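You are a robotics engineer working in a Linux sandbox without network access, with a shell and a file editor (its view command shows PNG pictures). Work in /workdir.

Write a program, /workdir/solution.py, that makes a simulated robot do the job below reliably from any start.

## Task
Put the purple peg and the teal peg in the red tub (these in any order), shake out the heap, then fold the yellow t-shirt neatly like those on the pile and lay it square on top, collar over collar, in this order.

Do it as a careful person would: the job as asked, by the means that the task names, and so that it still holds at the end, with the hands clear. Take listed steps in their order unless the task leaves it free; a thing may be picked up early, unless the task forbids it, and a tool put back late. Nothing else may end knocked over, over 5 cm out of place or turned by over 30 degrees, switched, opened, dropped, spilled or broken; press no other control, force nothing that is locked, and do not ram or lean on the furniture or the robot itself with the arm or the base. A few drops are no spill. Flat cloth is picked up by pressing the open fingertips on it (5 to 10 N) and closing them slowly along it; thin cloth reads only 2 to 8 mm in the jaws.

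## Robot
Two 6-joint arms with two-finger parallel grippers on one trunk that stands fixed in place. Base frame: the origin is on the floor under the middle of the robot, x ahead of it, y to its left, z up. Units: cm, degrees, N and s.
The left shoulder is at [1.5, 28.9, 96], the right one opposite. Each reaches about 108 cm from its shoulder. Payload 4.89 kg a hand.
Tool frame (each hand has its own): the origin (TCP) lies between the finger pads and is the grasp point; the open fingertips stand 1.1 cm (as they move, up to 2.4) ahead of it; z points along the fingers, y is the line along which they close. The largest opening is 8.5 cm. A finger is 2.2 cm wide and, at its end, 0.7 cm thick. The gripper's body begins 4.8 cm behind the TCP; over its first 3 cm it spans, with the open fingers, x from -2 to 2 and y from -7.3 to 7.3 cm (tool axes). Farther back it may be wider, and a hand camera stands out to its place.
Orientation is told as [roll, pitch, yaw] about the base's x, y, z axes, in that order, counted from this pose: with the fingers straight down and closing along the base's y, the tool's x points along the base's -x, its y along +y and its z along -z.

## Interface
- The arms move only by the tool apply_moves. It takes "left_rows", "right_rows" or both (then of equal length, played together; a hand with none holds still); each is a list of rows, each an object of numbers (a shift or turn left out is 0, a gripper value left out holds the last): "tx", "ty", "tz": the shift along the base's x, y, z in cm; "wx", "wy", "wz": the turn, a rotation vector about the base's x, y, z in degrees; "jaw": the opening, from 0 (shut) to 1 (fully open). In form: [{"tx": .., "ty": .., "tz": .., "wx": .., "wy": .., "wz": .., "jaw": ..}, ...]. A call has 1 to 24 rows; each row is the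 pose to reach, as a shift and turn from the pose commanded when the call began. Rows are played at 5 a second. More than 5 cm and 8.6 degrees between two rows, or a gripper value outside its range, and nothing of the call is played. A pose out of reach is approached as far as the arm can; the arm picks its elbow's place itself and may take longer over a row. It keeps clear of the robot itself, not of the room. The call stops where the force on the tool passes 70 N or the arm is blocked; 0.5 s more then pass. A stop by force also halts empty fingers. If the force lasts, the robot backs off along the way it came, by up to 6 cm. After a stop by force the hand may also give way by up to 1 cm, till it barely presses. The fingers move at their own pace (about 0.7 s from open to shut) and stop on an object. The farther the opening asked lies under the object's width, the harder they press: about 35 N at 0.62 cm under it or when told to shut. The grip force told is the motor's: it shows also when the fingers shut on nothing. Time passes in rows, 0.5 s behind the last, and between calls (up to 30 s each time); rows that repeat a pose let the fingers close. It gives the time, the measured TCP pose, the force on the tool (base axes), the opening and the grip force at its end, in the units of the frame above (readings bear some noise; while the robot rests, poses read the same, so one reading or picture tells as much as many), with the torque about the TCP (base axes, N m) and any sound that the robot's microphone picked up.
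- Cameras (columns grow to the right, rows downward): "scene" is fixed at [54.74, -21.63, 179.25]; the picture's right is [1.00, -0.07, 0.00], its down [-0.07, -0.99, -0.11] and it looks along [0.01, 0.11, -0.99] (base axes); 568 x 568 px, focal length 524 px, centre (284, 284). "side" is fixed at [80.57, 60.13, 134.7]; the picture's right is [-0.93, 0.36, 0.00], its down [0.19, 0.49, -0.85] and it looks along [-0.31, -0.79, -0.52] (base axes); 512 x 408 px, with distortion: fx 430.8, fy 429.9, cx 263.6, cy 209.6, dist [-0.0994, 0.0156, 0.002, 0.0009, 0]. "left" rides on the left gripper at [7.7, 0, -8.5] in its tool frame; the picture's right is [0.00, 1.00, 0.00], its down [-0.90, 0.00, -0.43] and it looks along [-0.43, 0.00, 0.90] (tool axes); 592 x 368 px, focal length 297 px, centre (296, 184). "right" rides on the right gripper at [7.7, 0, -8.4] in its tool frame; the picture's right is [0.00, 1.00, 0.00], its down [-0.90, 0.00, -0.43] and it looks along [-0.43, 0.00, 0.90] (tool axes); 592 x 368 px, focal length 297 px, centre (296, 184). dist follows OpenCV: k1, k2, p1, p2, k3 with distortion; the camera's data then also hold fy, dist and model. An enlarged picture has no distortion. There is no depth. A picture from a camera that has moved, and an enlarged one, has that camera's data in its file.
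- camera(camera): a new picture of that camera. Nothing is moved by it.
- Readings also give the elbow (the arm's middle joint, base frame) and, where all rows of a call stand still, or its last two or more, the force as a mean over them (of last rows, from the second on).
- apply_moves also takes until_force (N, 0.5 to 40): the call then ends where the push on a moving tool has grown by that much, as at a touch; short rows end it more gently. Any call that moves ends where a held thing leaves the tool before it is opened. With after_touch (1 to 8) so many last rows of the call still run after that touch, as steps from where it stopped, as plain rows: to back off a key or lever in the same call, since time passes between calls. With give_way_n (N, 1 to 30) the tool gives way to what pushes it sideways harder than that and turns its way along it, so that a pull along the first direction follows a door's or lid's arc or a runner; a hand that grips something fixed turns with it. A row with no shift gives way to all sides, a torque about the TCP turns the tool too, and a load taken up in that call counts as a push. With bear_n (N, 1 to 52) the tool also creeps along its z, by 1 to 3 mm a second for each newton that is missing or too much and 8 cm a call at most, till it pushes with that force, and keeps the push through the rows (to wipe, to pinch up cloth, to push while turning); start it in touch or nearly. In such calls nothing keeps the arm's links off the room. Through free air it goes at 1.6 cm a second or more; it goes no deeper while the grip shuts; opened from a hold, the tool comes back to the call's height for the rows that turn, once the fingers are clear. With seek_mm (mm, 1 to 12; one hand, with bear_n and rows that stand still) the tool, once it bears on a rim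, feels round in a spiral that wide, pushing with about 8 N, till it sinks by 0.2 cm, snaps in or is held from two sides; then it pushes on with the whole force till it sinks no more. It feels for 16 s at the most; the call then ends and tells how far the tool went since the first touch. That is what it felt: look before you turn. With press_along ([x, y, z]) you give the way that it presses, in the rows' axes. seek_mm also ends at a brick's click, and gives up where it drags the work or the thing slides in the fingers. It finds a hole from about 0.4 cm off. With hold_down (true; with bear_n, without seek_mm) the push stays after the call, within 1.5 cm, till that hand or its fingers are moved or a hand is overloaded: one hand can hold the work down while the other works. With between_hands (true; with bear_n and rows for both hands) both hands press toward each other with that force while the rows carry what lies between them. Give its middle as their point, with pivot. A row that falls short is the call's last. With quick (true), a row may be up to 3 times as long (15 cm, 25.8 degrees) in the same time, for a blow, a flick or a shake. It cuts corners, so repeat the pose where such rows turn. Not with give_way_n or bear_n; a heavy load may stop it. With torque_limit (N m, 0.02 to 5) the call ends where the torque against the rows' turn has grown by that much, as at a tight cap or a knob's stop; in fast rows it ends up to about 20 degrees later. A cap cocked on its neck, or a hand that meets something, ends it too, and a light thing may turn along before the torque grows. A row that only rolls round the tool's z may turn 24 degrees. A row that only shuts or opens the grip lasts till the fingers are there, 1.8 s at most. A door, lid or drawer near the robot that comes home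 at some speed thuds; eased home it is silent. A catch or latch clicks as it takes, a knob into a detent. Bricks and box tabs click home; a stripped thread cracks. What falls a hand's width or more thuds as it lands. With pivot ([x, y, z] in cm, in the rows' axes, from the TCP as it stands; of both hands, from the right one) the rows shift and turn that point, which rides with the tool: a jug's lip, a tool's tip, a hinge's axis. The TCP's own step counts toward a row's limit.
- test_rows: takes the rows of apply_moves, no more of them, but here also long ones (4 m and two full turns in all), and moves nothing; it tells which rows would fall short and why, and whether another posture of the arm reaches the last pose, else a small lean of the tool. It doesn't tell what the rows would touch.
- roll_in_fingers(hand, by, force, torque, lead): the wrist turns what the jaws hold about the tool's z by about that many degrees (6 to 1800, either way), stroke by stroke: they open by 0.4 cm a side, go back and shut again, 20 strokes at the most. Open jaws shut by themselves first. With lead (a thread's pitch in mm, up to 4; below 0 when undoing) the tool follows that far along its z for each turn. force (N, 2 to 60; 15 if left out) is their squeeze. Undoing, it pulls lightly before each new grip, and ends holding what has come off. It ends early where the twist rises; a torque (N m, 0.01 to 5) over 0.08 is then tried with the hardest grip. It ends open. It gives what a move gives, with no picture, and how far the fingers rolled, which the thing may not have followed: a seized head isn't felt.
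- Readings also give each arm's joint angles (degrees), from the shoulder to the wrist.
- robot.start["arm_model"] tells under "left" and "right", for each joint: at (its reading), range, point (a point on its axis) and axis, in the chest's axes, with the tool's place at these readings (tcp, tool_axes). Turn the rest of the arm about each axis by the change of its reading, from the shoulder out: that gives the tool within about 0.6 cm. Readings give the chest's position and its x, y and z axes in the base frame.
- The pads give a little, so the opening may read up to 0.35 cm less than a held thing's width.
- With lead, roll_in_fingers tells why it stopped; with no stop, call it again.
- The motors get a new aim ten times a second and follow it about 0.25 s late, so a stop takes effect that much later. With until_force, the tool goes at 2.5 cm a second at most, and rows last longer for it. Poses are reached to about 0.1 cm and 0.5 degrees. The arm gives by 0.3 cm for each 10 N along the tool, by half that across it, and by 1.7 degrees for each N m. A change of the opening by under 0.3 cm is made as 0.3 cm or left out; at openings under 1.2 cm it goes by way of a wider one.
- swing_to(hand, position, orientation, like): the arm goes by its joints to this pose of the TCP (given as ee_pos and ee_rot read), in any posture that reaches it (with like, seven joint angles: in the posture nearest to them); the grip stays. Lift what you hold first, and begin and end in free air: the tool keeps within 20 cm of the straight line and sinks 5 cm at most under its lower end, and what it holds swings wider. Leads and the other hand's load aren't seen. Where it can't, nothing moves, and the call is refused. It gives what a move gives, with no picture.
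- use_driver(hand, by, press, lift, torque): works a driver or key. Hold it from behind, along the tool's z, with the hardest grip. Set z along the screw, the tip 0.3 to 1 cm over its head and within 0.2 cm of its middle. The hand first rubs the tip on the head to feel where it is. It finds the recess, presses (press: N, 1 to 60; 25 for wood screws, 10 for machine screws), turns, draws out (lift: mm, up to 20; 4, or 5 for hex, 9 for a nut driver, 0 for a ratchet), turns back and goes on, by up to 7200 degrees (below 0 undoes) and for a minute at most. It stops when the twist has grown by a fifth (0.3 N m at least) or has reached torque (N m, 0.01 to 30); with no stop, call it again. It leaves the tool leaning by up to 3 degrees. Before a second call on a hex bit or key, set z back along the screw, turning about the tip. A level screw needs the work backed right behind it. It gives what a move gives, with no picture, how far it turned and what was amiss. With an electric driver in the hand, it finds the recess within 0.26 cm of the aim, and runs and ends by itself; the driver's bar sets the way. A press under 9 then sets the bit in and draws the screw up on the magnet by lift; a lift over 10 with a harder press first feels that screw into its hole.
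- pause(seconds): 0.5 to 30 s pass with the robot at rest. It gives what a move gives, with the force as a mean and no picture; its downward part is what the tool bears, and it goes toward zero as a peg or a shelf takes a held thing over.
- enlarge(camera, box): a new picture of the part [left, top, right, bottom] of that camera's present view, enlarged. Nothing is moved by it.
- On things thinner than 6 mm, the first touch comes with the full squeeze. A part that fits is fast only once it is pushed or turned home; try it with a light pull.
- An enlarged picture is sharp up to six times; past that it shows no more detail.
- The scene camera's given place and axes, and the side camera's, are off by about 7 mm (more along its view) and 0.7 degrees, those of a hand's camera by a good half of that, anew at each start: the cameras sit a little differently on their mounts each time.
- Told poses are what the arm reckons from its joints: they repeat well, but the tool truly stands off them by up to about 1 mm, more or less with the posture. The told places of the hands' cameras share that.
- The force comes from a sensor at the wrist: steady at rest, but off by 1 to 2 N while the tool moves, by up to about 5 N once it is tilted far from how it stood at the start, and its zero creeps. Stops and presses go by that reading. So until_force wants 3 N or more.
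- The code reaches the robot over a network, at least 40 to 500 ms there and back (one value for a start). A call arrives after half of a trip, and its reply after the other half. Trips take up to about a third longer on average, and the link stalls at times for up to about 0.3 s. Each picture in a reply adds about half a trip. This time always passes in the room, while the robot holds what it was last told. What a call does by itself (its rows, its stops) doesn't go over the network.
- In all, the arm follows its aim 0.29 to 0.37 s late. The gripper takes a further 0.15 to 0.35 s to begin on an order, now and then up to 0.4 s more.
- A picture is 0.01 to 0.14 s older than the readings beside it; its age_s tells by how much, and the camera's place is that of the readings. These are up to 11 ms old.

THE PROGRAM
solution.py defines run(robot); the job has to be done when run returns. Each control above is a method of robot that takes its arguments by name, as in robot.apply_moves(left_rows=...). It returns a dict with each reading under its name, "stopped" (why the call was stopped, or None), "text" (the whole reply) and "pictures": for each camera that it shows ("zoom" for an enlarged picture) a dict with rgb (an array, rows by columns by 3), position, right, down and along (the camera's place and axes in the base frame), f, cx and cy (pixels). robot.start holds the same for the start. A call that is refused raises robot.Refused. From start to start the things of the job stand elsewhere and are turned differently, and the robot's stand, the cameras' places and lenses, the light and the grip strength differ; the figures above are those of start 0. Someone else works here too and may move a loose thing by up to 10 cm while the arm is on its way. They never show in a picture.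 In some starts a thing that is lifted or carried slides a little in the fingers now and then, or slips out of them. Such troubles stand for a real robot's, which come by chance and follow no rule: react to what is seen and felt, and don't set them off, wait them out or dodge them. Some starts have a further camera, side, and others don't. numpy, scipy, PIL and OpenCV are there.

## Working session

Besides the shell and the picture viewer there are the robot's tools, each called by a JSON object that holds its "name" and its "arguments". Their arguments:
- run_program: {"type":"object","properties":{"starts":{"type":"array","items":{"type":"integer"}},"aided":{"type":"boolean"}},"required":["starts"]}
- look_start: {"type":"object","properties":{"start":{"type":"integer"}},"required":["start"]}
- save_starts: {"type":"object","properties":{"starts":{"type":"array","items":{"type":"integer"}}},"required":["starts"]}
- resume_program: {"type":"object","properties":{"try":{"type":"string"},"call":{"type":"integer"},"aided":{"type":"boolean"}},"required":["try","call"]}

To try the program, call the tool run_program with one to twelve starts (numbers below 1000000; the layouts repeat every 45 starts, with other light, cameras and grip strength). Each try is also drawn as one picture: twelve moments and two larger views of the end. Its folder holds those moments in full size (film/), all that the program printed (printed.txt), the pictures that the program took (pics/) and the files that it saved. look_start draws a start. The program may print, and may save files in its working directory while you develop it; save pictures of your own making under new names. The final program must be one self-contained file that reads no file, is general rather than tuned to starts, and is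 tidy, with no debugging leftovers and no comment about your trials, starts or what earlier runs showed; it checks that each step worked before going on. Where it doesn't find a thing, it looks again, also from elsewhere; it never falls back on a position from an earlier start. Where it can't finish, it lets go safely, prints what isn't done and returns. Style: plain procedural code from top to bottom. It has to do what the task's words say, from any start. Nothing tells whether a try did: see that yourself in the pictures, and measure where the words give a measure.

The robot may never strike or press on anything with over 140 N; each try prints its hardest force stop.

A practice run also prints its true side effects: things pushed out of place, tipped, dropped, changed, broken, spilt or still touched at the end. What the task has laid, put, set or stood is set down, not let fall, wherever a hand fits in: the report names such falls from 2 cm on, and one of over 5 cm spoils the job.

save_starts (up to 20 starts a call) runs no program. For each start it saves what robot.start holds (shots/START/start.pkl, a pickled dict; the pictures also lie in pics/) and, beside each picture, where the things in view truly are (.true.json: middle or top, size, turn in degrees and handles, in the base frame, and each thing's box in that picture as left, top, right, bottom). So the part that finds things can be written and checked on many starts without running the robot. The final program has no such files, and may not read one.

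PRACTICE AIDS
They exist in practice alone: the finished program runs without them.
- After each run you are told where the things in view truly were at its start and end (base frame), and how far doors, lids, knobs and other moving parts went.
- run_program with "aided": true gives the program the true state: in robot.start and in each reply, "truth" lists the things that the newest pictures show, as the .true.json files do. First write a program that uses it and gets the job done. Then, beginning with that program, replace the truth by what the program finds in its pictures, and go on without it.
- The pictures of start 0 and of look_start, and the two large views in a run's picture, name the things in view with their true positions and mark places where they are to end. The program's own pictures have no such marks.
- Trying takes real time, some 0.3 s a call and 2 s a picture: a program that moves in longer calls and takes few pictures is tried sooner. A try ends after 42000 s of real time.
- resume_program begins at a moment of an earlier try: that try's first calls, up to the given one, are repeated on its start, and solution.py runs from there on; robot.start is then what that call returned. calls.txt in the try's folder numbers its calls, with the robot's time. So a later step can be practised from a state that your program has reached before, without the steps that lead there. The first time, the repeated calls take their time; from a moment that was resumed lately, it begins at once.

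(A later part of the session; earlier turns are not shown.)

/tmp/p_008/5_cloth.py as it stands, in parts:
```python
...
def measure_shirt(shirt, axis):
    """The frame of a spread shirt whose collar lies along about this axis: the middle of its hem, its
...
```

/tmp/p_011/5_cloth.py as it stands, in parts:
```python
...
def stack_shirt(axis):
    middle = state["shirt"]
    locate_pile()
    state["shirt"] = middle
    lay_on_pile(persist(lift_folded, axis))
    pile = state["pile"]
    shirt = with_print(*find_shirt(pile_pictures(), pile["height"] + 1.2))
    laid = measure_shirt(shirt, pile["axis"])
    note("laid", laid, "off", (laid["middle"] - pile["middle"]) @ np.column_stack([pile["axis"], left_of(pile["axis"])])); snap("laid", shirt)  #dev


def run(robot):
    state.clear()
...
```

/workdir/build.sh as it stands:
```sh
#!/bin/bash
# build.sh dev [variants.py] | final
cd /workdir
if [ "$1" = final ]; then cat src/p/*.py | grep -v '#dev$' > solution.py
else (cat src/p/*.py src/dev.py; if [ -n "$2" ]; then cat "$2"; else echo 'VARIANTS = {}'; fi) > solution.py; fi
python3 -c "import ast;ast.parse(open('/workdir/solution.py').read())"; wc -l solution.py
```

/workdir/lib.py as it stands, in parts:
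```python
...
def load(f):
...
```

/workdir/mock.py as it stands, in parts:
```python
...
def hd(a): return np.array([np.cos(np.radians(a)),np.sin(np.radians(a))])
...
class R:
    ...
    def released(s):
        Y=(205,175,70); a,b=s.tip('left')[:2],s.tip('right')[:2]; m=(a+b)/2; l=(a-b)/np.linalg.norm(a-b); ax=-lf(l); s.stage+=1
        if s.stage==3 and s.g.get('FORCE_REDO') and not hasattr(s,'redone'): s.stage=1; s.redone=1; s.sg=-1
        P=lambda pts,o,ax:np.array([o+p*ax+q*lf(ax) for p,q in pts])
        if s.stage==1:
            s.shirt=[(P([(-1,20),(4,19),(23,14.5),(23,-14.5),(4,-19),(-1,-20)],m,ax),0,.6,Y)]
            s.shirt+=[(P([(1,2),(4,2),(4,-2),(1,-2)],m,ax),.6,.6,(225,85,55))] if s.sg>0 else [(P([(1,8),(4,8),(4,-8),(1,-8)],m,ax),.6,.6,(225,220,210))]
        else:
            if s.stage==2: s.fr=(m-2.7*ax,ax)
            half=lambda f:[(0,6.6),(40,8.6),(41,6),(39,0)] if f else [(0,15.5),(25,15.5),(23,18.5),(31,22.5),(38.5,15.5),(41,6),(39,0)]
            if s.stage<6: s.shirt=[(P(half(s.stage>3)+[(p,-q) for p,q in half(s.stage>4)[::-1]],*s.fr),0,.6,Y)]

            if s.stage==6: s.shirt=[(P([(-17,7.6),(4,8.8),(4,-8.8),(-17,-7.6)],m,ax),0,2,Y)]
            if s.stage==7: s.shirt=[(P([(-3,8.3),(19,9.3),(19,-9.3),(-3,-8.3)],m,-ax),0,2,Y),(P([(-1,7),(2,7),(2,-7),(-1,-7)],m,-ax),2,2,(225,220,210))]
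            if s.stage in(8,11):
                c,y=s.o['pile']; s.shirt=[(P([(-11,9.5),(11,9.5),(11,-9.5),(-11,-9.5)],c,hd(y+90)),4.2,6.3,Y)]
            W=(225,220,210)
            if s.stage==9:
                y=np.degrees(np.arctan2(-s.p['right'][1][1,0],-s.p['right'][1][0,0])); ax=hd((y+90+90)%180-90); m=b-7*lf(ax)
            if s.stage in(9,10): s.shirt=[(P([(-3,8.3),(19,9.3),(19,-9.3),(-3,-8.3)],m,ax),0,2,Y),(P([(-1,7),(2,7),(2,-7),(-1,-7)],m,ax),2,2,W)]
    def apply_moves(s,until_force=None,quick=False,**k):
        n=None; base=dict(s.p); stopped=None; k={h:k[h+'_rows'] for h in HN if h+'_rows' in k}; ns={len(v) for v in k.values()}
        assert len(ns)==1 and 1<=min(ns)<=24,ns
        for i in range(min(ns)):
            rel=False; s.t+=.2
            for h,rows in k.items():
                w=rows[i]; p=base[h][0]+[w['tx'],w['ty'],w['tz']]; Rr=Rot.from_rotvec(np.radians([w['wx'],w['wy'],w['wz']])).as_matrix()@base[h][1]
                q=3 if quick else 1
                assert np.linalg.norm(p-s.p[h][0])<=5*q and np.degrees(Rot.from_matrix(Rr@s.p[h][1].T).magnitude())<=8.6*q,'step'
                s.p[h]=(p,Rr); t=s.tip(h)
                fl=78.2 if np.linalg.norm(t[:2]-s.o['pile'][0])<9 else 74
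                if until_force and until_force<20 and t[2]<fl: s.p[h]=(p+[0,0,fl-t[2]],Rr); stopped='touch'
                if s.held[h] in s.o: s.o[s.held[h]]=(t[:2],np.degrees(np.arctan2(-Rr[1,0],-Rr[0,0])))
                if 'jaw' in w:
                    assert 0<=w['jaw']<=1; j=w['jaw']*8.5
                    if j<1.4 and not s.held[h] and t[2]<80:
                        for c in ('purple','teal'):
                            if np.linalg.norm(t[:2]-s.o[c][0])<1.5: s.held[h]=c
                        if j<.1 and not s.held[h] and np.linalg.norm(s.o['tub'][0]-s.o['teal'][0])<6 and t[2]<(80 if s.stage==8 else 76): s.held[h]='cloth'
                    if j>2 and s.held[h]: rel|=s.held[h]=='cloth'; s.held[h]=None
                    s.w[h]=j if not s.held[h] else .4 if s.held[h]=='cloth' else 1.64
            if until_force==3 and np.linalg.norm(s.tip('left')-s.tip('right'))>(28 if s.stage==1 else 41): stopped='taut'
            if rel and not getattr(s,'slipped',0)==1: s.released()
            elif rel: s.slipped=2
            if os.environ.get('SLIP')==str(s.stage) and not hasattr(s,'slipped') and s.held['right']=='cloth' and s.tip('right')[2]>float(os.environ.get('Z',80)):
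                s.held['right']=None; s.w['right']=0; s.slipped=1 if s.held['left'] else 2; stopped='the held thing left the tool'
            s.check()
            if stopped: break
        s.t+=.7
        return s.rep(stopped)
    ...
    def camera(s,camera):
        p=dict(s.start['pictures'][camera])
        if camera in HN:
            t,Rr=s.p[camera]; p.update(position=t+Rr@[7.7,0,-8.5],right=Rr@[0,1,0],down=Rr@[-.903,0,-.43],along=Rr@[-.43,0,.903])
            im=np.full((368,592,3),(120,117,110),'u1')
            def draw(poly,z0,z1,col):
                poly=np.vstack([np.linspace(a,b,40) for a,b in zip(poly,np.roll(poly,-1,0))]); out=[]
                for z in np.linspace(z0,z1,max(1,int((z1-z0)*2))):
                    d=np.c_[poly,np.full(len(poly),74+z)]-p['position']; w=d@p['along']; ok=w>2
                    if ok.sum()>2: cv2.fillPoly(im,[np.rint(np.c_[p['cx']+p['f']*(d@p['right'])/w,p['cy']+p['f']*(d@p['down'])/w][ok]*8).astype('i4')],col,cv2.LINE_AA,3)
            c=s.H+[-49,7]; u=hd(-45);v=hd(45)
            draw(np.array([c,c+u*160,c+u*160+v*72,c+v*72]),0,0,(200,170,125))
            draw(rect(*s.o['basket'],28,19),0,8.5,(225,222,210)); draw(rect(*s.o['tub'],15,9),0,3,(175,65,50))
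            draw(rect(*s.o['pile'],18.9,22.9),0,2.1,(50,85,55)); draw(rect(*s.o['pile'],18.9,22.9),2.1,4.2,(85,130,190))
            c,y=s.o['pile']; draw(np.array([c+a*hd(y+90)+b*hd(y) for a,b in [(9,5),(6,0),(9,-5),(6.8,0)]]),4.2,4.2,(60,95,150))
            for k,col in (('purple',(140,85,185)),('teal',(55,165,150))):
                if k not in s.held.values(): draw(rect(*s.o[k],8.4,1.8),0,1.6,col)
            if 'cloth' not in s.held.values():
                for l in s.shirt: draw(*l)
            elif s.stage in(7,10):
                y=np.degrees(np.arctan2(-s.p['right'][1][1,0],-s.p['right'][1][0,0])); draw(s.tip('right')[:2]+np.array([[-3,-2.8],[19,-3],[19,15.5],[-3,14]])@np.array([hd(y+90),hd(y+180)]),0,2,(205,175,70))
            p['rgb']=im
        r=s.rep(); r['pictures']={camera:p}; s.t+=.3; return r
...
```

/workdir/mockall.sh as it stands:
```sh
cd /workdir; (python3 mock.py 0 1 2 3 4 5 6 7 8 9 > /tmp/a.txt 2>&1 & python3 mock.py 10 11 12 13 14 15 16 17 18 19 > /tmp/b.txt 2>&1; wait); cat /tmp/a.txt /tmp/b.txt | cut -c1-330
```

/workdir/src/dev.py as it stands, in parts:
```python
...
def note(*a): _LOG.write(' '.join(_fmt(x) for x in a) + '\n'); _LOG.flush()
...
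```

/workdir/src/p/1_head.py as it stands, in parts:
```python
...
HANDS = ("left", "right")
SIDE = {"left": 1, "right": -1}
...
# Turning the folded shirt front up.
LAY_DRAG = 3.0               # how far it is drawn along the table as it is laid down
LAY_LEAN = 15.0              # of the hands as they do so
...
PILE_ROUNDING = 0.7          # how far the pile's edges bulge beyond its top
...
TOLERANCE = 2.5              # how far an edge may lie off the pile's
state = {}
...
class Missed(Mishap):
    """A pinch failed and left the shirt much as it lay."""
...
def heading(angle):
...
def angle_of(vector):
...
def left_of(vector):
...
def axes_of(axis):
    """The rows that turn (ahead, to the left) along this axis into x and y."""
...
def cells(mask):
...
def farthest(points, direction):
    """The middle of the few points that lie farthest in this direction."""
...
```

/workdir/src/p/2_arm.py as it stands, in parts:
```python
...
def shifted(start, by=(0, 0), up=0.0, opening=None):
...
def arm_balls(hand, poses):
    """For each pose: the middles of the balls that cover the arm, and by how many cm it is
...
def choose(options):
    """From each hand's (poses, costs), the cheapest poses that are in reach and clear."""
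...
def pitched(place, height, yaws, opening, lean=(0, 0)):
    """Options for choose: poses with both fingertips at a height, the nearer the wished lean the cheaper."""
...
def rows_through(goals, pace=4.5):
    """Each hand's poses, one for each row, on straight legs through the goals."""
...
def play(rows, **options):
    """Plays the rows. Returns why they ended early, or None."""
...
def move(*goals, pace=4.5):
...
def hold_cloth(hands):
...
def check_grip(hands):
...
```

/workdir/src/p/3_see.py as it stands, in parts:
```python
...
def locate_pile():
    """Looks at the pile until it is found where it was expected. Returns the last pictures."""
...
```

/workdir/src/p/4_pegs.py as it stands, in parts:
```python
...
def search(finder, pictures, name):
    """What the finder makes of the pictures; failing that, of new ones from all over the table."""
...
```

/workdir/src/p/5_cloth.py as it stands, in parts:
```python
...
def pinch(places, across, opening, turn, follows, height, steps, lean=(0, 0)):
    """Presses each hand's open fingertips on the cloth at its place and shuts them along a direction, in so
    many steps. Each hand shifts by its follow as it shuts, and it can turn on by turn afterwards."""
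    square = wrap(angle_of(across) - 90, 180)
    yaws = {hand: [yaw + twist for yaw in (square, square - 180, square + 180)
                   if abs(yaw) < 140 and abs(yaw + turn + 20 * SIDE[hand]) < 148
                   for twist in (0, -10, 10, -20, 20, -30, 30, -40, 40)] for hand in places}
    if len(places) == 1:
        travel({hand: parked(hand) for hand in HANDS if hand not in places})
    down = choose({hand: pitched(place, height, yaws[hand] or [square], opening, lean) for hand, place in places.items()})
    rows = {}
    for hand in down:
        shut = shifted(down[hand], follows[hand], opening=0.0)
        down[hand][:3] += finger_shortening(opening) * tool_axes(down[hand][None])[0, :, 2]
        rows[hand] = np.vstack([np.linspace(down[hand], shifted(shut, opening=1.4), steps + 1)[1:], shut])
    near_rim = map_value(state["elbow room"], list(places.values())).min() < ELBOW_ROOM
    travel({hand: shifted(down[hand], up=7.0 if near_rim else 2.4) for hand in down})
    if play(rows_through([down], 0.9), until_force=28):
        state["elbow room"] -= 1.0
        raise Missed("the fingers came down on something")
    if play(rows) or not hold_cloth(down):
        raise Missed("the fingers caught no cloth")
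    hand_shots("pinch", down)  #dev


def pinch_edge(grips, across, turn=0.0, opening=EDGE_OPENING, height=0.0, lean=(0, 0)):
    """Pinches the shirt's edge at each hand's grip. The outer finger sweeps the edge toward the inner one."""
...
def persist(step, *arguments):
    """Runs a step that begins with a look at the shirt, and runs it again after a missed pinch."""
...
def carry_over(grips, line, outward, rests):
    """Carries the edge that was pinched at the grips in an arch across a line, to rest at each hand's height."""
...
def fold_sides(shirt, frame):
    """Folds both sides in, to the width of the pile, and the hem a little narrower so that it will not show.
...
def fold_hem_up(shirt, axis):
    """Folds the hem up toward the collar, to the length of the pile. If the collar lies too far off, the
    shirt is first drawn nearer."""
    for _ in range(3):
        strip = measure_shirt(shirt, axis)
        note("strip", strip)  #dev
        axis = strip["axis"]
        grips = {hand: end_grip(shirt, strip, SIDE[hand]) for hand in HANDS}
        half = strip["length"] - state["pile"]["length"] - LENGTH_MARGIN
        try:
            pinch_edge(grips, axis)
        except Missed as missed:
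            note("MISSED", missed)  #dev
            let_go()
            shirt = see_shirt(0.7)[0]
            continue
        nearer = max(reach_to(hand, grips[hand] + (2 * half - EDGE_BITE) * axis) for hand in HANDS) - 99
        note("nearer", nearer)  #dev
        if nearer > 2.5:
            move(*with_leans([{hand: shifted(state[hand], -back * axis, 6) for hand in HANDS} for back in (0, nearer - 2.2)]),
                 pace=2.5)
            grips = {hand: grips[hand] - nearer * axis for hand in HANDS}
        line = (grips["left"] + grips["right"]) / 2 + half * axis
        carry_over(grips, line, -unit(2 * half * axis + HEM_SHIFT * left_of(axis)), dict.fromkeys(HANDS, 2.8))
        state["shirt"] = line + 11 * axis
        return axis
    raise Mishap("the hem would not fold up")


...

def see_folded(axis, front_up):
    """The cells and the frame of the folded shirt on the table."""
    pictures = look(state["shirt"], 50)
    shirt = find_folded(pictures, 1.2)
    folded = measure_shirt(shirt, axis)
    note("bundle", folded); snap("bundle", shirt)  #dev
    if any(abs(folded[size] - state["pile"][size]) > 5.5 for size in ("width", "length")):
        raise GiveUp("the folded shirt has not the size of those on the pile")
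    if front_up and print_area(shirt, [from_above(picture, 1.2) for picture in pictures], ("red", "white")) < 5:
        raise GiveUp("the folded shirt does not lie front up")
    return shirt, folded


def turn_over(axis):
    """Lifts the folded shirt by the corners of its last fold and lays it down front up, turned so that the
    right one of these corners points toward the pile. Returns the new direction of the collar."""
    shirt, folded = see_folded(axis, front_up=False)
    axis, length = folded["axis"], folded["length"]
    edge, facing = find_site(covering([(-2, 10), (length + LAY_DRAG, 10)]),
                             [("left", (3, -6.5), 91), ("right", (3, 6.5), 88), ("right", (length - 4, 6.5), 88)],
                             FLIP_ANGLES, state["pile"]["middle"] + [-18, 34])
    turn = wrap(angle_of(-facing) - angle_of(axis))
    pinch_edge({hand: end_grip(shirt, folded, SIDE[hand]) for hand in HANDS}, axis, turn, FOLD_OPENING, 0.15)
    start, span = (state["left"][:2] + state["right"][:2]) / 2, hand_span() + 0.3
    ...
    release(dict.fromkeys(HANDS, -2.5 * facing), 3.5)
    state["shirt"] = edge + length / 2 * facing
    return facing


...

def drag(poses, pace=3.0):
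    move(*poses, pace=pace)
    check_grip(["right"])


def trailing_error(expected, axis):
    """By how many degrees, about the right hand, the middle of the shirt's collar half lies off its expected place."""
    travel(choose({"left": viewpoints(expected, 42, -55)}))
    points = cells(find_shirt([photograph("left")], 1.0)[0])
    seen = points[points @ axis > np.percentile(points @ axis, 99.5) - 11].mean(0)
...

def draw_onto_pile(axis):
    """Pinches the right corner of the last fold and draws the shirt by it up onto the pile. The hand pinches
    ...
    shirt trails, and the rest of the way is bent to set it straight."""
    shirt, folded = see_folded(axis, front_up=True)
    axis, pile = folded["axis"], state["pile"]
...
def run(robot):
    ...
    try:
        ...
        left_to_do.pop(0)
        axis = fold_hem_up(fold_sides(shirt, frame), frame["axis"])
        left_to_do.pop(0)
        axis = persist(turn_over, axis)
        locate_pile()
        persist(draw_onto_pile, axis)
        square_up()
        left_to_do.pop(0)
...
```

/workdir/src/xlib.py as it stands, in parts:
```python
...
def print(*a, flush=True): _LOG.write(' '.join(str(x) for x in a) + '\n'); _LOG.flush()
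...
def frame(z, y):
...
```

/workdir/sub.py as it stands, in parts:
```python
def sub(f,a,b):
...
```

```bash
cd /workdir; python3 - <<'E'
s=open('mock.py').read()
a=s.index("            if s.stage in(8,11):"); b=s.index("    def apply_moves")
s=s[:a]+"""            if s.stage>=8:
                c,y=s.o['pile']; k=s.stage-8
                s.shirt=[(P([(-11+2.5*(k==0),9.5-2.5*(k==0)),(11,9.5),(11,-9.5),(-11+2.5*(k<2),-9.5+2.5*(k<2))],c,hd(y+90)),4.2,6.3,Y)]
"""+s[b:]
s=s.replace("(80 if s.stage==8 else 76)","(80.5 if s.stage>=8 else 76)").replace("t[2]<80:\n","t[2]<80.5:\n").replace("elif s.stage in(7,10):","elif s.stage==7:")
open('mock.py','w').write(s)
E
./build.sh dev; ./mockall.sh
```

```text
1491 solution.py
start 0 sim 269 cpu 8.0 stage 10 {}
start 1 sim 272 cpu 7.6 stage 10 {('pinch', 9): [0.0, 0.0, 1.2]}
start 2 sim 272 cpu 7.3 stage 10 {('pinch', 8): [0.0, 0.0, 1.3], ('pinch', 9): [0.0, 0.0, 1.2]}
start 3 sim 273 cpu 6.9 stage 10 {('pinch', 1): [0.0, 1.3, 0.0], ('pinch', 8): [0.0, 0.0, 1.7], ('drag', 8): [0.0, 0.0, 0.9], ('pinch', 9): [0.0, 0.0, 4.2], ('drag', 9): [0.0, 0.0, 2.2]}
start 4 sim 280 cpu 6.8 stage 10 {('pinch', 9): [0.0, 0.0, 3.1], ('drag', 9): [0.0, 0.0, 1.2]}
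start 5 sim 269 cpu 6.2 stage 10 {('pinch', 3): [0.0, 1.9, 0.0], ('pinch', 9): [0.0, 0.0, 1.4]}
start 6 sim 269 cpu 6.9 stage 10 {('pinch', 8): [0.0, 0.0, 2.6], ('pinch', 9): [0.0, 0.0, 1.7]}
start 7 sim 271 cpu 6.9 stage 10 {}
start 8 sim 273 cpu 6.5 stage 10 {('pinch', 9): [0.0, 0.0, 2.7], ('drag', 9): [0.0, 0.0, 1.0]}
start 9 sim 276 cpu 7.1 stage 10 {('pinch', 9): [0.0, 0.0, 0.9]}
start 10 sim 273 cpu 8.0 stage 10 {}
start 11 sim 277 cpu 6.8 stage 10 {('pinch', 8): [0.0, 0.0, 2.7], ('drag', 8): [0.0, 0.0, 1.7], ('pinch', 9): [0.0, 0.0, 3.1], ('drag', 9): [0.0, 0.0, 2.1]}
start 12 sim 273 cpu 6.5 stage 10 {('pinch', 9): [0.0, 0.0, 1.4]}
start 13 sim 271 cpu 7.0 stage 10 {('pinch', 8): [0.0, 0.0, 1.1]}
start 14 sim 270 cpu 6.8 stage 10 {('pinch', 9): [0.0, 0.0, 3.7], ('drag', 9): [0.0, 0.0, 1.4]}
start 15 sim 277 cpu 6.8 stage 10 {('feel', 0): [0.0, 0.0, 1.2], ('pinch', 9): [0.0, 0.0, 1.0]}
start 16 sim 277 cpu 6.9 stage 10 {}
start 17 sim 271 cpu 6.8 stage 10 {}
start 18 sim 276 cpu 6.4 stage 10 {('pinch', 8): [0.0, 0.0, 1.1]}
start 19 sim 274 cpu 8.1 stage 10 {}
```

```bash
cd /workdir; for s in 3 11 14 4; do echo == $s; grep -n -A40 '^END' /tmp/mk/x_start$s/log.txt | grep -v '^[0-9]*-  \. \(travel\|release\)' | cut -c1-260; done
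```

```text
== 3
141:END [106.5 -60.3  79.5 -45.1  29.8  -2.9   0. ]
146-drawn 0.008891
147-laid {origin:[101.3 -55.2] axis:<36.2> width:18.03 length:21.26 middle:[109.9 -48.9] sides:[10.05 10.24] area:383.9}
148-corner 1 [9.1 7.1]
149-corner -1 [9.  7.3]
151-  . pinch<pinch_edge n3 {until_force:28} clk 243.9 real 6 | [ 52.  36. 112.   0.  -0.  -0.] F[0 0 0] w8.50 | [106.3 -59.9  78.6 -43.8  26.  -24.9] F[0 0 0] w5.00  
152-  . pinch<pinch_edge n5  clk 245.6 real 6 | [ 52.  36. 112.   0.  -0.  -0.] F[0 0 0] w8.50 | [107.6 -58.8  78.9 -43.8  26.  -24.9] F[0 0 0] w0.40  
153-  . drag<tug_corner n8  clk 247.9 real 6 | [ 52.  36. 112.   0.  -0.  -0.] F[0 0 0] w8.50 | [104.7 -62.4  79.5 -43.8  26.  -24.9] F[0 0 0] w0.40  
154-TUG -1 [-2.9 -1.3] [107.6 -58.8  78.9 -43.8  26.  -24.9   0. ] [104.7 -62.4  79.5 -43.8  26.  -24.9   0. ]
159-drawn -0.01856
160-laid {origin:[ 99.2 -54.9] axis:<32.2> width:19.23 length:23.01 middle:[109.  -48.7] sides:[10.23 10.26] area:436.9}
161-corner 1 [11.7  9.5]
162-corner -1 [9.2 7.3]
164-  . pinch<pinch_edge n3 {until_force:28} clk 260.9 real 7 | [ 52.  36. 112.   0.  -0.  -0.] F[0 0 0] w8.50 | [105.6 -59.9  78.5 -47.8  21.5 -23.7] F[0 0 0] w5.00  
165-  . pinch<pinch_edge n5  clk 262.6 real 7 | [ 52.  36. 112.   0.  -0.  -0.] F[0 0 0] w8.50 | [106.9 -58.8  78.8 -47.8  21.5 -23.7] F[0 0 0] w0.40  
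166-  . drag<tug_corner n8  clk 264.9 real 7 | [ 52.  36. 112.   0.  -0.  -0.] F[0 0 0] w8.50 | [104.2 -62.3  79.5 -47.8  21.5 -23.7] F[0 0 0] w0.40  
167-TUG -1 [-2.6 -1.3] [106.9 -58.8  78.8 -47.8  21.5 -23.7   0. ] [104.2 -62.3  79.5 -47.8  21.5 -23.7   0. ]
172-laid {origin:[ 99.2 -56.7] axis:<36.0> width:20.77 length:23.84 middle:[108.8 -49.7] sides:[10.42 10.43] area:493.5}
173-corner 1 [11.7  9.5]
174-corner -1 [11.7  9.9]
175-misfit 1.433 [12.4 10.6 11.3 10.2]
== 11
145:END [108.9 -43.2  79.5 -38.1  30.   -0.4   0. ]
150-drawn -0.01885
151-laid {origin:[102.9 -37.3] axis:<36.1> width:18.12 length:21.3 middle:[111.5 -31. ] sides:[10.12 10.28] area:387.1}
152-corner 1 [9.4 7. ]
153-corner -1 [9.1 7.4]
155-  . pinch<pinch_edge n3 {until_force:28} clk 247.2 real 6 | [ 52.  36. 112.   0.  -0.   0.] F[0 0 0] w8.50 | [108.  -42.   78.6 -33.9  29.9 -20.1] F[0 0 0] w5.00  
156-  . pinch<pinch_edge n5  clk 248.9 real 6 | [ 52.  36. 112.   0.  -0.   0.] F[0 0 0] w8.50 | [109.2 -40.8  78.8 -33.9  29.9 -20.1] F[0 0 0] w0.40  
157-  . drag<tug_corner n8  clk 251.2 real 6 | [ 52.  36. 112.   0.  -0.   0.] F[0 0 0] w8.50 | [106.3 -44.3  79.4 -33.9  29.9 -20.1] F[0 0 0] w0.40  
158-TUG -1 [-2.8 -1.1] [109.2 -40.8  78.8 -33.9  29.9 -20.1   0. ] [106.3 -44.3  79.5 -33.9  29.9 -20.1   0. ]
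163-drawn -0.034
164-laid {origin:[101.  -36.9] axis:<32.3> width:19.28 length:22.92 middle:[110.7 -30.8] sides:[10.21 10.34] area:437}
165-corner 1 [11.8  9.6]
166-corner -1 [9.2 7.4]
168-  . pinch<pinch_edge n3 {until_force:28} clk 264.2 real 7 | [ 52.  36. 112.   0.  -0.   0.] F[0 0 0] w8.50 | [107.5 -41.8  78.6 -37.7  28.5 -22. ] F[0 0 0] w5.00  
169-  . pinch<pinch_edge n5  clk 265.9 real 7 | [ 52.  36. 112.   0.  -0.   0.] F[0 0 0] w8.50 | [108.8 -40.8  78.8 -37.7  28.5 -22. ] F[0 0 0] w0.40  
170-  . drag<tug_corner n8  clk 268.2 real 7 | [ 52.  36. 112.   0.  -0.   0.] F[0 0 0] w8.50 | [105.9 -44.1  79.4 -37.7  28.5 -22. ] F[0 0 0] w0.40  
171-TUG -1 [-2.7 -1.1] [108.8 -40.8  78.8 -37.7  28.5 -22.    0. ] [105.9 -44.1  79.5 -37.7  28.5 -22.    0. ]
176-laid {origin:[100.9 -38.7] axis:<35.8> width:20.83 length:23.79 middle:[110.5 -31.7] sides:[10.47 10.47] area:494.3}
177-corner 1 [11.8  9.6]
178-corner -1 [11.8  9.9]
179-misfit 1.491 [12.4 10.7 11.3 10.1]
== 14
141:END [ 98.6 -53.9  79.7 -64.4  17.7  -9.2   0. ]
146-drawn -0.004689
147-laid {origin:[ 94.7 -47.6] axis:<23.0> width:17.57 length:20.78 middle:[104.2 -43.5] sides:[9.934 9.956] area:367.2}
148-corner 1 [9.1 7. ]
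149-corner -1 [9.1 7.1]
151-  . pinch<pinch_edge n3 {until_force:28} clk 241.3 real 6 | [ 52.  36. 112.  -0.  -0.  -0.] F[0 0 0] w8.50 | [ 93.3 -41.9  78.1 -67.    0.   -0. ] F[0 0 0] w5.00  
152-  . pinch<pinch_edge n5  clk 243 real 6 | [ 52.  36. 112.  -0.  -0.  -0.] F[0 0 0] w8.50 | [ 94.9 -41.2  78.4 -67.    0.   -0. ] F[0 0 0] w0.40  
153-  . drag<tug_corner n8  clk 245.3 real 6 | [ 52.  36. 112.  -0.  -0.  -0.] F[0 0 0] w8.50 | [ 90.5 -41.6  79.7 -67.    0.   -0. ] F[0 0 0] w0.40  
154-TUG 1 [-2.6  1.4] [ 94.9 -41.2  78.4 -67.    0.    0.    0. ] [ 90.5 -41.6  79.7 -67.    0.    0.    0. ]
159-drawn -0.02521
160-laid {origin:[ 92.9 -46.8] axis:<19.1> width:18.73 length:22.48 middle:[103.5 -43.1] sides:[9.991 9.963] area:416.8}
161-corner 1 [11.7  9.5]
162-corner -1 [9.3 7.1]
164-  . pinch<pinch_edge n3 {until_force:28} clk 258.1 real 7 | [ 52.  36. 112.  -0.  -0.  -0.] F[0 0 0] w8.50 | [ 97.5 -52.4  78.2 -70.9   2.6  -7.6] F[0 0 0] w5.00  
165-  . pinch<pinch_edge n5  clk 259.8 real 7 | [ 52.  36. 112.  -0.  -0.  -0.] F[0 0 0] w8.50 | [ 99.2 -51.8  78.6 -70.9   2.6  -7.6] F[0 0 0] w0.40  
166-  . drag<tug_corner n8  clk 262.1 real 7 | [ 52.  36. 112.  -0.  -0.  -0.] F[0 0 0] w8.50 | [ 96.  -54.5  79.7 -70.9   2.6  -7.6] F[0 0 0] w0.40  
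167-TUG -1 [-2.4 -1.3] [ 99.2 -51.8  78.6 -70.9   2.6  -7.6   0. ] [ 96.  -54.5  79.7 -70.9   2.6  -7.6   0. ]
172-laid {origin:[ 92.4 -48.6] axis:<23.0> width:20.26 length:23.23 middle:[103.1 -44. ] sides:[10.17 10.2] area:472.2}
173-corner 1 [11.7  9.5]
174-corner -1 [11.8  9.7]
175-misfit 1.657 [12.2 10.2 11.  10. ]
== 4
144:END [ 95.7 -66.7  79.7 -55.5  19.   -6.4   0. ]
149-drawn -0.0009297
150-laid {origin:[ 91.7 -60.5] axis:<33.0> width:17.4 length:20.64 middle:[100.4 -54.9] sides:[9.908 9.921] area:362}
151-corner 1 [9.1 7. ]
152-corner -1 [9.1 7.1]
154-  . pinch<pinch_edge n3 {until_force:28} clk 252 real 6 | [ 52.  36. 112.   0.  -0.   0.] F[0 0 0] w8.50 | [ 89.4 -55.2  78.1 -57.    0.   -0. ] F[0 0 0] w5.00  
155-  . pinch<pinch_edge n5  clk 253.7 real 6 | [ 52.  36. 112.   0.  -0.   0.] F[0 0 0] w8.50 | [ 90.9 -54.2  78.5 -57.    0.   -0. ] F[0 0 0] w0.40  
156-  . drag<tug_corner n8  clk 256 real 6 | [ 52.  36. 112.   0.  -0.   0.] F[0 0 0] w8.50 | [ 86.6 -55.3  79.7 -57.    0.   -0. ] F[0 0 0] w0.40  
157-TUG 1 [-2.5  1.4] [ 90.9 -54.2  78.5 -57.    0.    0.    0. ] [ 86.6 -55.3  79.7 -57.    0.    0.    0. ]
162-drawn -0.03559
163-laid {origin:[ 89.9 -60. ] axis:<29.2> width:18.59 length:22.18 middle:[ 99.6 -54.6] sides:[9.921 9.972] area:410.9}
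164-corner 1 [11.5  9.5]
165-corner -1 [9.3 6.9]
167-  . pinch<pinch_edge n3 {until_force:28} clk 268.4 real 7 | [ 52.  36. 112.   0.  -0.   0.] F[0 0 0] w8.50 | [ 95.1 -64.6  78.2 -60.8   2.   -3.5] F[0 0 0] w5.00  
168-  . pinch<pinch_edge n5  clk 270.1 real 7 | [ 52.  36. 112.   0.  -0.   0.] F[0 0 0] w8.50 | [ 96.6 -63.8  78.6 -60.8   2.   -3.5] F[0 0 0] w0.40  
169-  . drag<tug_corner n8  clk 272.4 real 7 | [ 52.  36. 112.   0.  -0.   0.] F[0 0 0] w8.50 | [ 94.  -67.1  79.7 -60.8   2.   -3.5] F[0 0 0] w0.40  
170-TUG -1 [-2.4 -1.5] [ 96.6 -63.8  78.6 -60.8   2.   -3.5   0. ] [ 94.  -67.1  79.7 -60.8   2.   -3.5   0. ]
175-laid {origin:[ 89.6 -61.9] axis:<33.0> width:20.17 length:23.2 middle:[ 99.3 -55.6] sides:[10.13 10.14] area:468.8}
176-corner 1 [11.6  9.5]
177-corner -1 [11.6  9.7]
178-misfit 1.629 [12.2 10.1 10.9 10. ]
```

```bash
cd /workdir; PYTHONPATH=/workdir python3 - <<'E'
from sub import sub
sub('5_cloth.py','''    down = choose({hand: pitched(place, height, yaws[hand] or [square], opening, lean) for hand, place in places.items()})
    rows = {}
''','''    options, rows = {}, {}
    for hand, place in places.items():
        poses, costs = pitched(place, height, yaws[hand] or [square], opening, lean)
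        options[hand] = poses, costs + 10 * arm_balls(hand, shifted(poses, follows[hand], 2.4))[1]
    down = choose(options)
''')
sub('5_cloth.py','''def turn_over(axis):
    """Lifts the folded shirt by the corners of its last fold and lays it down front up, turned so that the
    right one of these corners points toward the pile. Returns the new direction of the collar."""
    shirt, folded = see_folded(axis, front_up=False)
''','''def tuck_in():
    """Lays whatever sticks out at a side of the folded shirt back onto it. Returns its cells and its frame."""
    shirt, folded = see_folded(front_up=False)
    for hand, reach in zip(HANDS, folded["sides"]):
        if reach > state["pile"]["width"] / 2 + PILE_ROUNDING + TOLERANCE - 0.3:
            outward = SIDE[hand] * left_of(folded["axis"])
            grips = {hand: farthest(cells(shirt), outward)}
            note("TUCK", grips, reach)  #dev
            pinch_edge(grips, outward)
            carry_over(grips, folded["middle"] + (state["pile"]["width"] / 2 - 1) * outward, outward, {hand: 2.8})
            shirt, folded = see_folded(front_up=False)
    return shirt, folded


def turn_over():
    """Lifts the folded shirt by the corners of its last fold and lays it down front up, turned so that the
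    right one of these corners points toward the pile."""
    shirt, folded = tuck_in()
''')
sub('5_cloth.py','''def see_folded(axis, front_up):''','''def see_folded(front_up):''')
sub('5_cloth.py','''    folded = measure_shirt(shirt, axis)
    note("bundle"''','''    folded = measure_shirt(shirt, state["collar"])
    note("bundle"''')
sub('5_cloth.py','''    state["shirt"] = edge + length / 2 * facing
    return facing
''','''    state.update(shirt=edge + length / 2 * facing, collar=facing)
''')
sub('5_cloth.py','''        state["shirt"] = line + 11 * axis
        return axis
''','''        state.update(shirt=line + 11 * axis, collar=axis)
        return
''')
sub('5_cloth.py','''def drag(poses, pace=3.0):
    move(*poses, pace=pace)
    check_grip(["right"])
''','''def drag(poses, pace=3.0):
    """Draws the pinched corner through the poses and notes where that leaves the shirt."""
    yaw = state["right"][3]
    trouble = play(rows_through(poses, pace))
    state["collar"] = heading(angle_of(state["collar"]) + state["right"][3] - yaw)
    state["shirt"] = state["right"][:2] + (7, 6) @ axes_of(state["collar"])
    if trouble or not hold_cloth(["right"]):
        raise Missed(trouble or "the cloth slipped out of the fingers")
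''')
sub('5_cloth.py','def draw_onto_pile(axis):','def draw_onto_pile():')
sub('5_cloth.py','see_folded(axis, front_up=True)','see_folded(front_up=True)')
sub('5_cloth.py','''        axis = fold_hem_up(fold_sides(shirt, frame), frame["axis"])
        left_to_do.pop(0)
        axis = persist(turn_over, axis)
        locate_pile()
        persist(draw_onto_pile, axis)
''','''        fold_hem_up(fold_sides(shirt, frame), frame["axis"])
        left_to_do.pop(0)
        persist(turn_over)
        locate_pile()
        persist(draw_onto_pile)
''')
E
./build.sh dev; ./mockall.sh; grep -h "^bundle" runs/0{17,18,19,20}*/*/log.txt runs/0{17,18,19,20}*/log.txt 2>/dev/null | sed 's/.*sides:\[//; s/\].*//' | sort -n | tail -8; ls runs | tail -15
```

```text
1512 solution.py
start 0 sim 269 cpu 9.7 stage 10 {}
start 1 sim 272 cpu 10.0 stage 10 {}
start 2 sim 272 cpu 10.7 stage 10 {}
start 3 sim 279 cpu 10.5 stage 10 {}
start 4 sim 280 cpu 10.9 stage 10 {}
start 5 sim 269 cpu 10.4 stage 10 {}
start 6 sim 269 cpu 9.9 stage 10 {}
start 7 sim 271 cpu 10.1 stage 10 {}
start 8 sim 274 cpu 10.2 stage 10 {}
start 9 sim 276 cpu 10.1 stage 10 {}
start 10 sim 272 cpu 10.8 stage 10 {}
start 11 sim 284 cpu 9.9 stage 10 {}
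start 12 sim 272 cpu 10.4 stage 10 {}
start 13 sim 271 cpu 10.8 stage 10 {}
start 14 sim 270 cpu 10.3 stage 10 {}
start 15 sim 277 cpu 10.8 stage 10 {('feel', 0): [0.0, 0.0, 1.2]}
start 16 sim 277 cpu 10.4 stage 10 {}
start 17 sim 271 cpu 10.1 stage 10 {}
start 18 sim 276 cpu 10.4 stage 10 {}
start 19 sim 274 cpu 10.0 stage 10 {}
11.16 11.15
11.73 12.21
11.77 10.81
11.79 11.51
12.23 11.98
12.24 12.4
12.36 11.95
12.53 12.61
019_start426
019_start431
019_start434
020_start30
020_start31
020_start32
020_start33
020_start34
020_start453
020_start461
020_start463
020_start471
020_start475
020_start476
020_start479
```

```bash
cd /workdir; for d in runs/0{18,19,20}_*; do f=$(find $d -name log.txt); echo "$d $(grep -m1 '^pile felt' $f | sed 's/.*width:\([0-9.]*\).*/\1/') $(grep '^bundle' $f | sed 's/.*width:\([0-9.]*\).*sides:\[/\1 [/; s/\].*/]/' | tr '\n' ' ')"; done
```

```text
runs/018_start363 16.34 15.54 [8.032 7.984] 16.59 [8.578 8.6] 
runs/018_start364 17.01 
runs/018_start368 17.47 16.93 [8.651 8.692] 17.17 [8.97 9.137] 
runs/018_start369 17.39 16.97 [8.656 8.619] 17.7 [9.169 9.389] 
runs/018_start371 17.13 17.12 [8.959 8.839] 17.94 [9.812 9.785] 
runs/018_start373 17.49 17.62 [9.129 9.085] 18.77 [10.14 10.19] 
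runs/018_start376 17.42 16.01 [8.194 8.323] 16.56 [8.586 8.677] 
runs/018_start377 17.14 16.73 [8.553 8.702] 16.97 [9.044 8.815] 
runs/018_start380 17.64 17.71 [9.129 8.975] 17.79 [9.198 9.392] 
runs/018_start385 17.21 17.23 [8.819 8.815] 17.33 [9.09 9.01] 
runs/018_start386 16.83 16.85 [8.689 8.71] 17.75 [9.316 9.248] 
runs/018_start389 16.85 15.66 [8.015 8.044] 16.83 [8.713 8.755] 
runs/019_start406 17.36 16.87 [8.564 8.527] 17.59 [9.304 9.366] 
runs/019_start407 17.4 17.48 [8.867 8.912] 18.71 [10.46 9.774] 
runs/019_start408 17.18 15.34 [8.014 8.018] 15.41 [8.372 8.246] 
runs/019_start409 17.4 16.49 [8.737 8.786] 16.97 [9.286 9.067] 
runs/019_start412 17.06 
runs/019_start416 17.17 16.93 [9.007 8.901] 16.68 [9.04 9.343] 19.69 [11.77 10.81] 19.85 [11 11.32] 
runs/019_start417 17.41 
runs/019_start420 17.31 16.8 [8.72 8.638] 17.69 [9.279 9.265] 
runs/019_start424 17.35 16.62 [8.77 8.732] 18.54 [9.61 9.558] 
runs/019_start426 17.25 16.91 [8.707 8.597] 17.68 [8.98 9.02] 17.89 [9.559 9.783] 19.2 [10.46 10.6] 
runs/019_start431 17 16.29 [8.486 8.443] 16.81 [9.086 8.927] 
runs/019_start434 17.42 17.21 [8.823 8.791] 17.68 [9.199 9.156] 
runs/020_start30 17.37 16.52 [8.389 8.462] 17.36 [9.346 9.245] 
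runs/020_start31 17.61 18.34 [10.45 11.16] 19.12 [10.8 10.1] 
runs/020_start32 17.31 16.48 [8.368 8.43] 16.86 [9.176 8.702] 
runs/020_start33 17.27 16.81 [8.65 8.623] 17.74 [9.308 9.315] 
runs/020_start34 17.26 17.58 [9.024 8.972] 18.03 [9.608 9.502] 
runs/020_start453 17.18 15.8 [8.127 8.134] 17.35 [9.739 9.332] 
runs/020_start461 17.22 16.52 [8.56 8.552] 16.98 [9.138 8.961] 19.62 [11.03 10.77] 19.52 [11.16 11.15] 
runs/020_start463 17.32 17.74 [9.44 9.322] 18.72 [10.27 10.19] 
runs/020_start471 17.1 15.85 [8.162 8.116] 16.66 [8.982 8.811] 
runs/020_start475 17.48 17.4 [8.959 9.061] 18.5 [10.06 10.12] 
runs/020_start476 17.55 16.05 [8.217 8.249] 17.06 [8.988 9.087] 
runs/020_start479 17.58 19.36 [9.927 9.995] 19.4 [10.37 9.964] 
```

```bash
cd /workdir; PYTHONPATH=/workdir python3 - <<'E'
from sub import sub
sub('5_cloth.py','''    shirt, folded = see_folded(front_up=False)
    for hand, reach in zip(HANDS, folded["sides"]):
        if reach > state["pile"]["width"] / 2 + PILE_ROUNDING + TOLERANCE - 0.3:
            outward = SIDE[hand] * left_of(folded["axis"])
            grips = {hand: farthest(cells(shirt), outward)}
            note("TUCK", grips, reach)  #dev
            pinch_edge(grips, outward)
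            carry_over(grips, folded["middle"] + (state["pile"]["width"] / 2 - 1) * outward, outward, {hand: 2.8})
            shirt, folded = see_folded(front_up=False)
''','''    middle = state["shirt"]
    shirt, folded = see_folded(front_up=False)
    for hand in HANDS:
        outward = SIDE[hand] * left_of(state["collar"])
        line, tip = middle + (state["pile"]["width"] / 2 - 1) * outward, farthest(cells(shirt), outward)
        note("tuck", hand, (tip - line) @ outward)  #dev
        if (tip - line) @ outward > 4.2:
            pinch_edge({hand: tip}, outward)
            carry_over({hand: tip}, line, outward, {hand: 2.8})
            shirt, folded = see_folded(front_up=False)
''')
E
cat > /tmp/tk.py <<'E'
import sys,glob,pickle,re,numpy as np
sys.path.insert(0,'/workdir')
MAP=np.stack(np.meshgrid(np.arange(480),np.arange(600),indexing='ij'),-1)*.25+[20,-85]
for d in sorted(glob.glob('/workdir/runs/01[89]_*')+glob.glob('/workdir/runs/020_*')):
    b=sorted(glob.glob(d+'/**/*_bundle.pkl',recursive=True)); 
    if not b: continue
    log=open(glob.glob(d+'/**/log.txt',recursive=True)[0]).read()
    s=[l for l in log.split('\n') if l.startswith('strip')][-1]
    o=np.array(re.search(r'origin:\[(.*?)\]',s).group(1).split(),float); a=np.radians(float(re.search(r'axis:<(.*?)>',s).group(1)))
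    S=pickle.load(open(b[0],'rb')); m=np.unpackbits(S['mask']).reshape(480,600)>0
    q=(MAP[m]-o)@[-np.sin(a),np.cos(a)]; w=S['pile']['width']/2-1
    print(d[-12:],'%.1f %.1f'%(q.max()-w,-q.min()-w),end=' | ')
E
python3 /tmp/tk.py; ./build.sh dev; python3 mock.py 0 3; SLIP=7 Z=79 python3 mock.py 0 3; grep -h "MISS\|TROUBLE\|tuck" /tmp/mk/x_start0/log.txt | cut -c1-200
```

```text
018_start363 0.6 1.1 | 018_start368 0.9 1.0 | 018_start369 0.8 1.1 | 018_start371 1.2 1.5 | 018_start373 1.4 1.3 | 018_start376 0.6 1.0 | 018_start377 0.7 1.4 | 018_start380 1.6 0.8 | 018_start385 0.7 1.7 | 018_start386 1.4 1.2 | 018_start389 0.3 1.3 | 019_start406 0.9 0.8 | 019_start407 1.1 1.6 | 019_start408 -0.2 1.4 | 019_start409 1.2 1.0 | 019_start416 1.5 1.1 | 019_start420 1.0 1.1 | 019_start424 1.2 0.9 | 019_start426 1.0 1.1 | 019_start431 0.8 1.1 | 019_start434 1.1 1.1 | /020_start30 0.6 1.2 | /020_start31 5.6 0.1 | /020_start32 0.4 1.2 | /020_start33 0.9 1.3 | /020_start34 1.1 1.8 | 020_start453 0.0 1.3 | 020_start461 0.4 1.6 | 020_start463 1.6 1.8 | 020_start471 1.0 0.2 | 020_start475 2.0 0.8 | 020_start476 0.7 0.2 | 020_start479 1.3 3.6 | 1513 solution.py
start 0 sim 269 cpu 11.7 stage 10 {}
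start 3 sim 279 cpu 11.7 stage 10 {}
start 0 sim 285 cpu 12.1 stage 10 {}
start 3 sim 296 cpu 12.5 stage 10 {}
tuck left 0.9653
tuck right -0.7189
MISSED the held thing left the tool
```

```bash
cd /workdir; PYTHONPATH=/workdir python3 - <<'E'
from sub import sub
sub('5_cloth.py','''        if (tip - line) @ outward > 4.2:
''','''        if (tip - line) @ outward > STICKING_OUT:
''')
sub('1_head.py','''LAY_DRAG = 3.0 ''','''STICKING_OUT = 3.3           # a corner that lies this far outside its place is tucked in first
LAY_DRAG = 3.0 ''')
E
./build.sh dev; python3 mock.py 0; cp -r src/p bak/p_021
```

```text
1514 solution.py
start 0 sim 269 cpu 11.1 stage 10 {}
```

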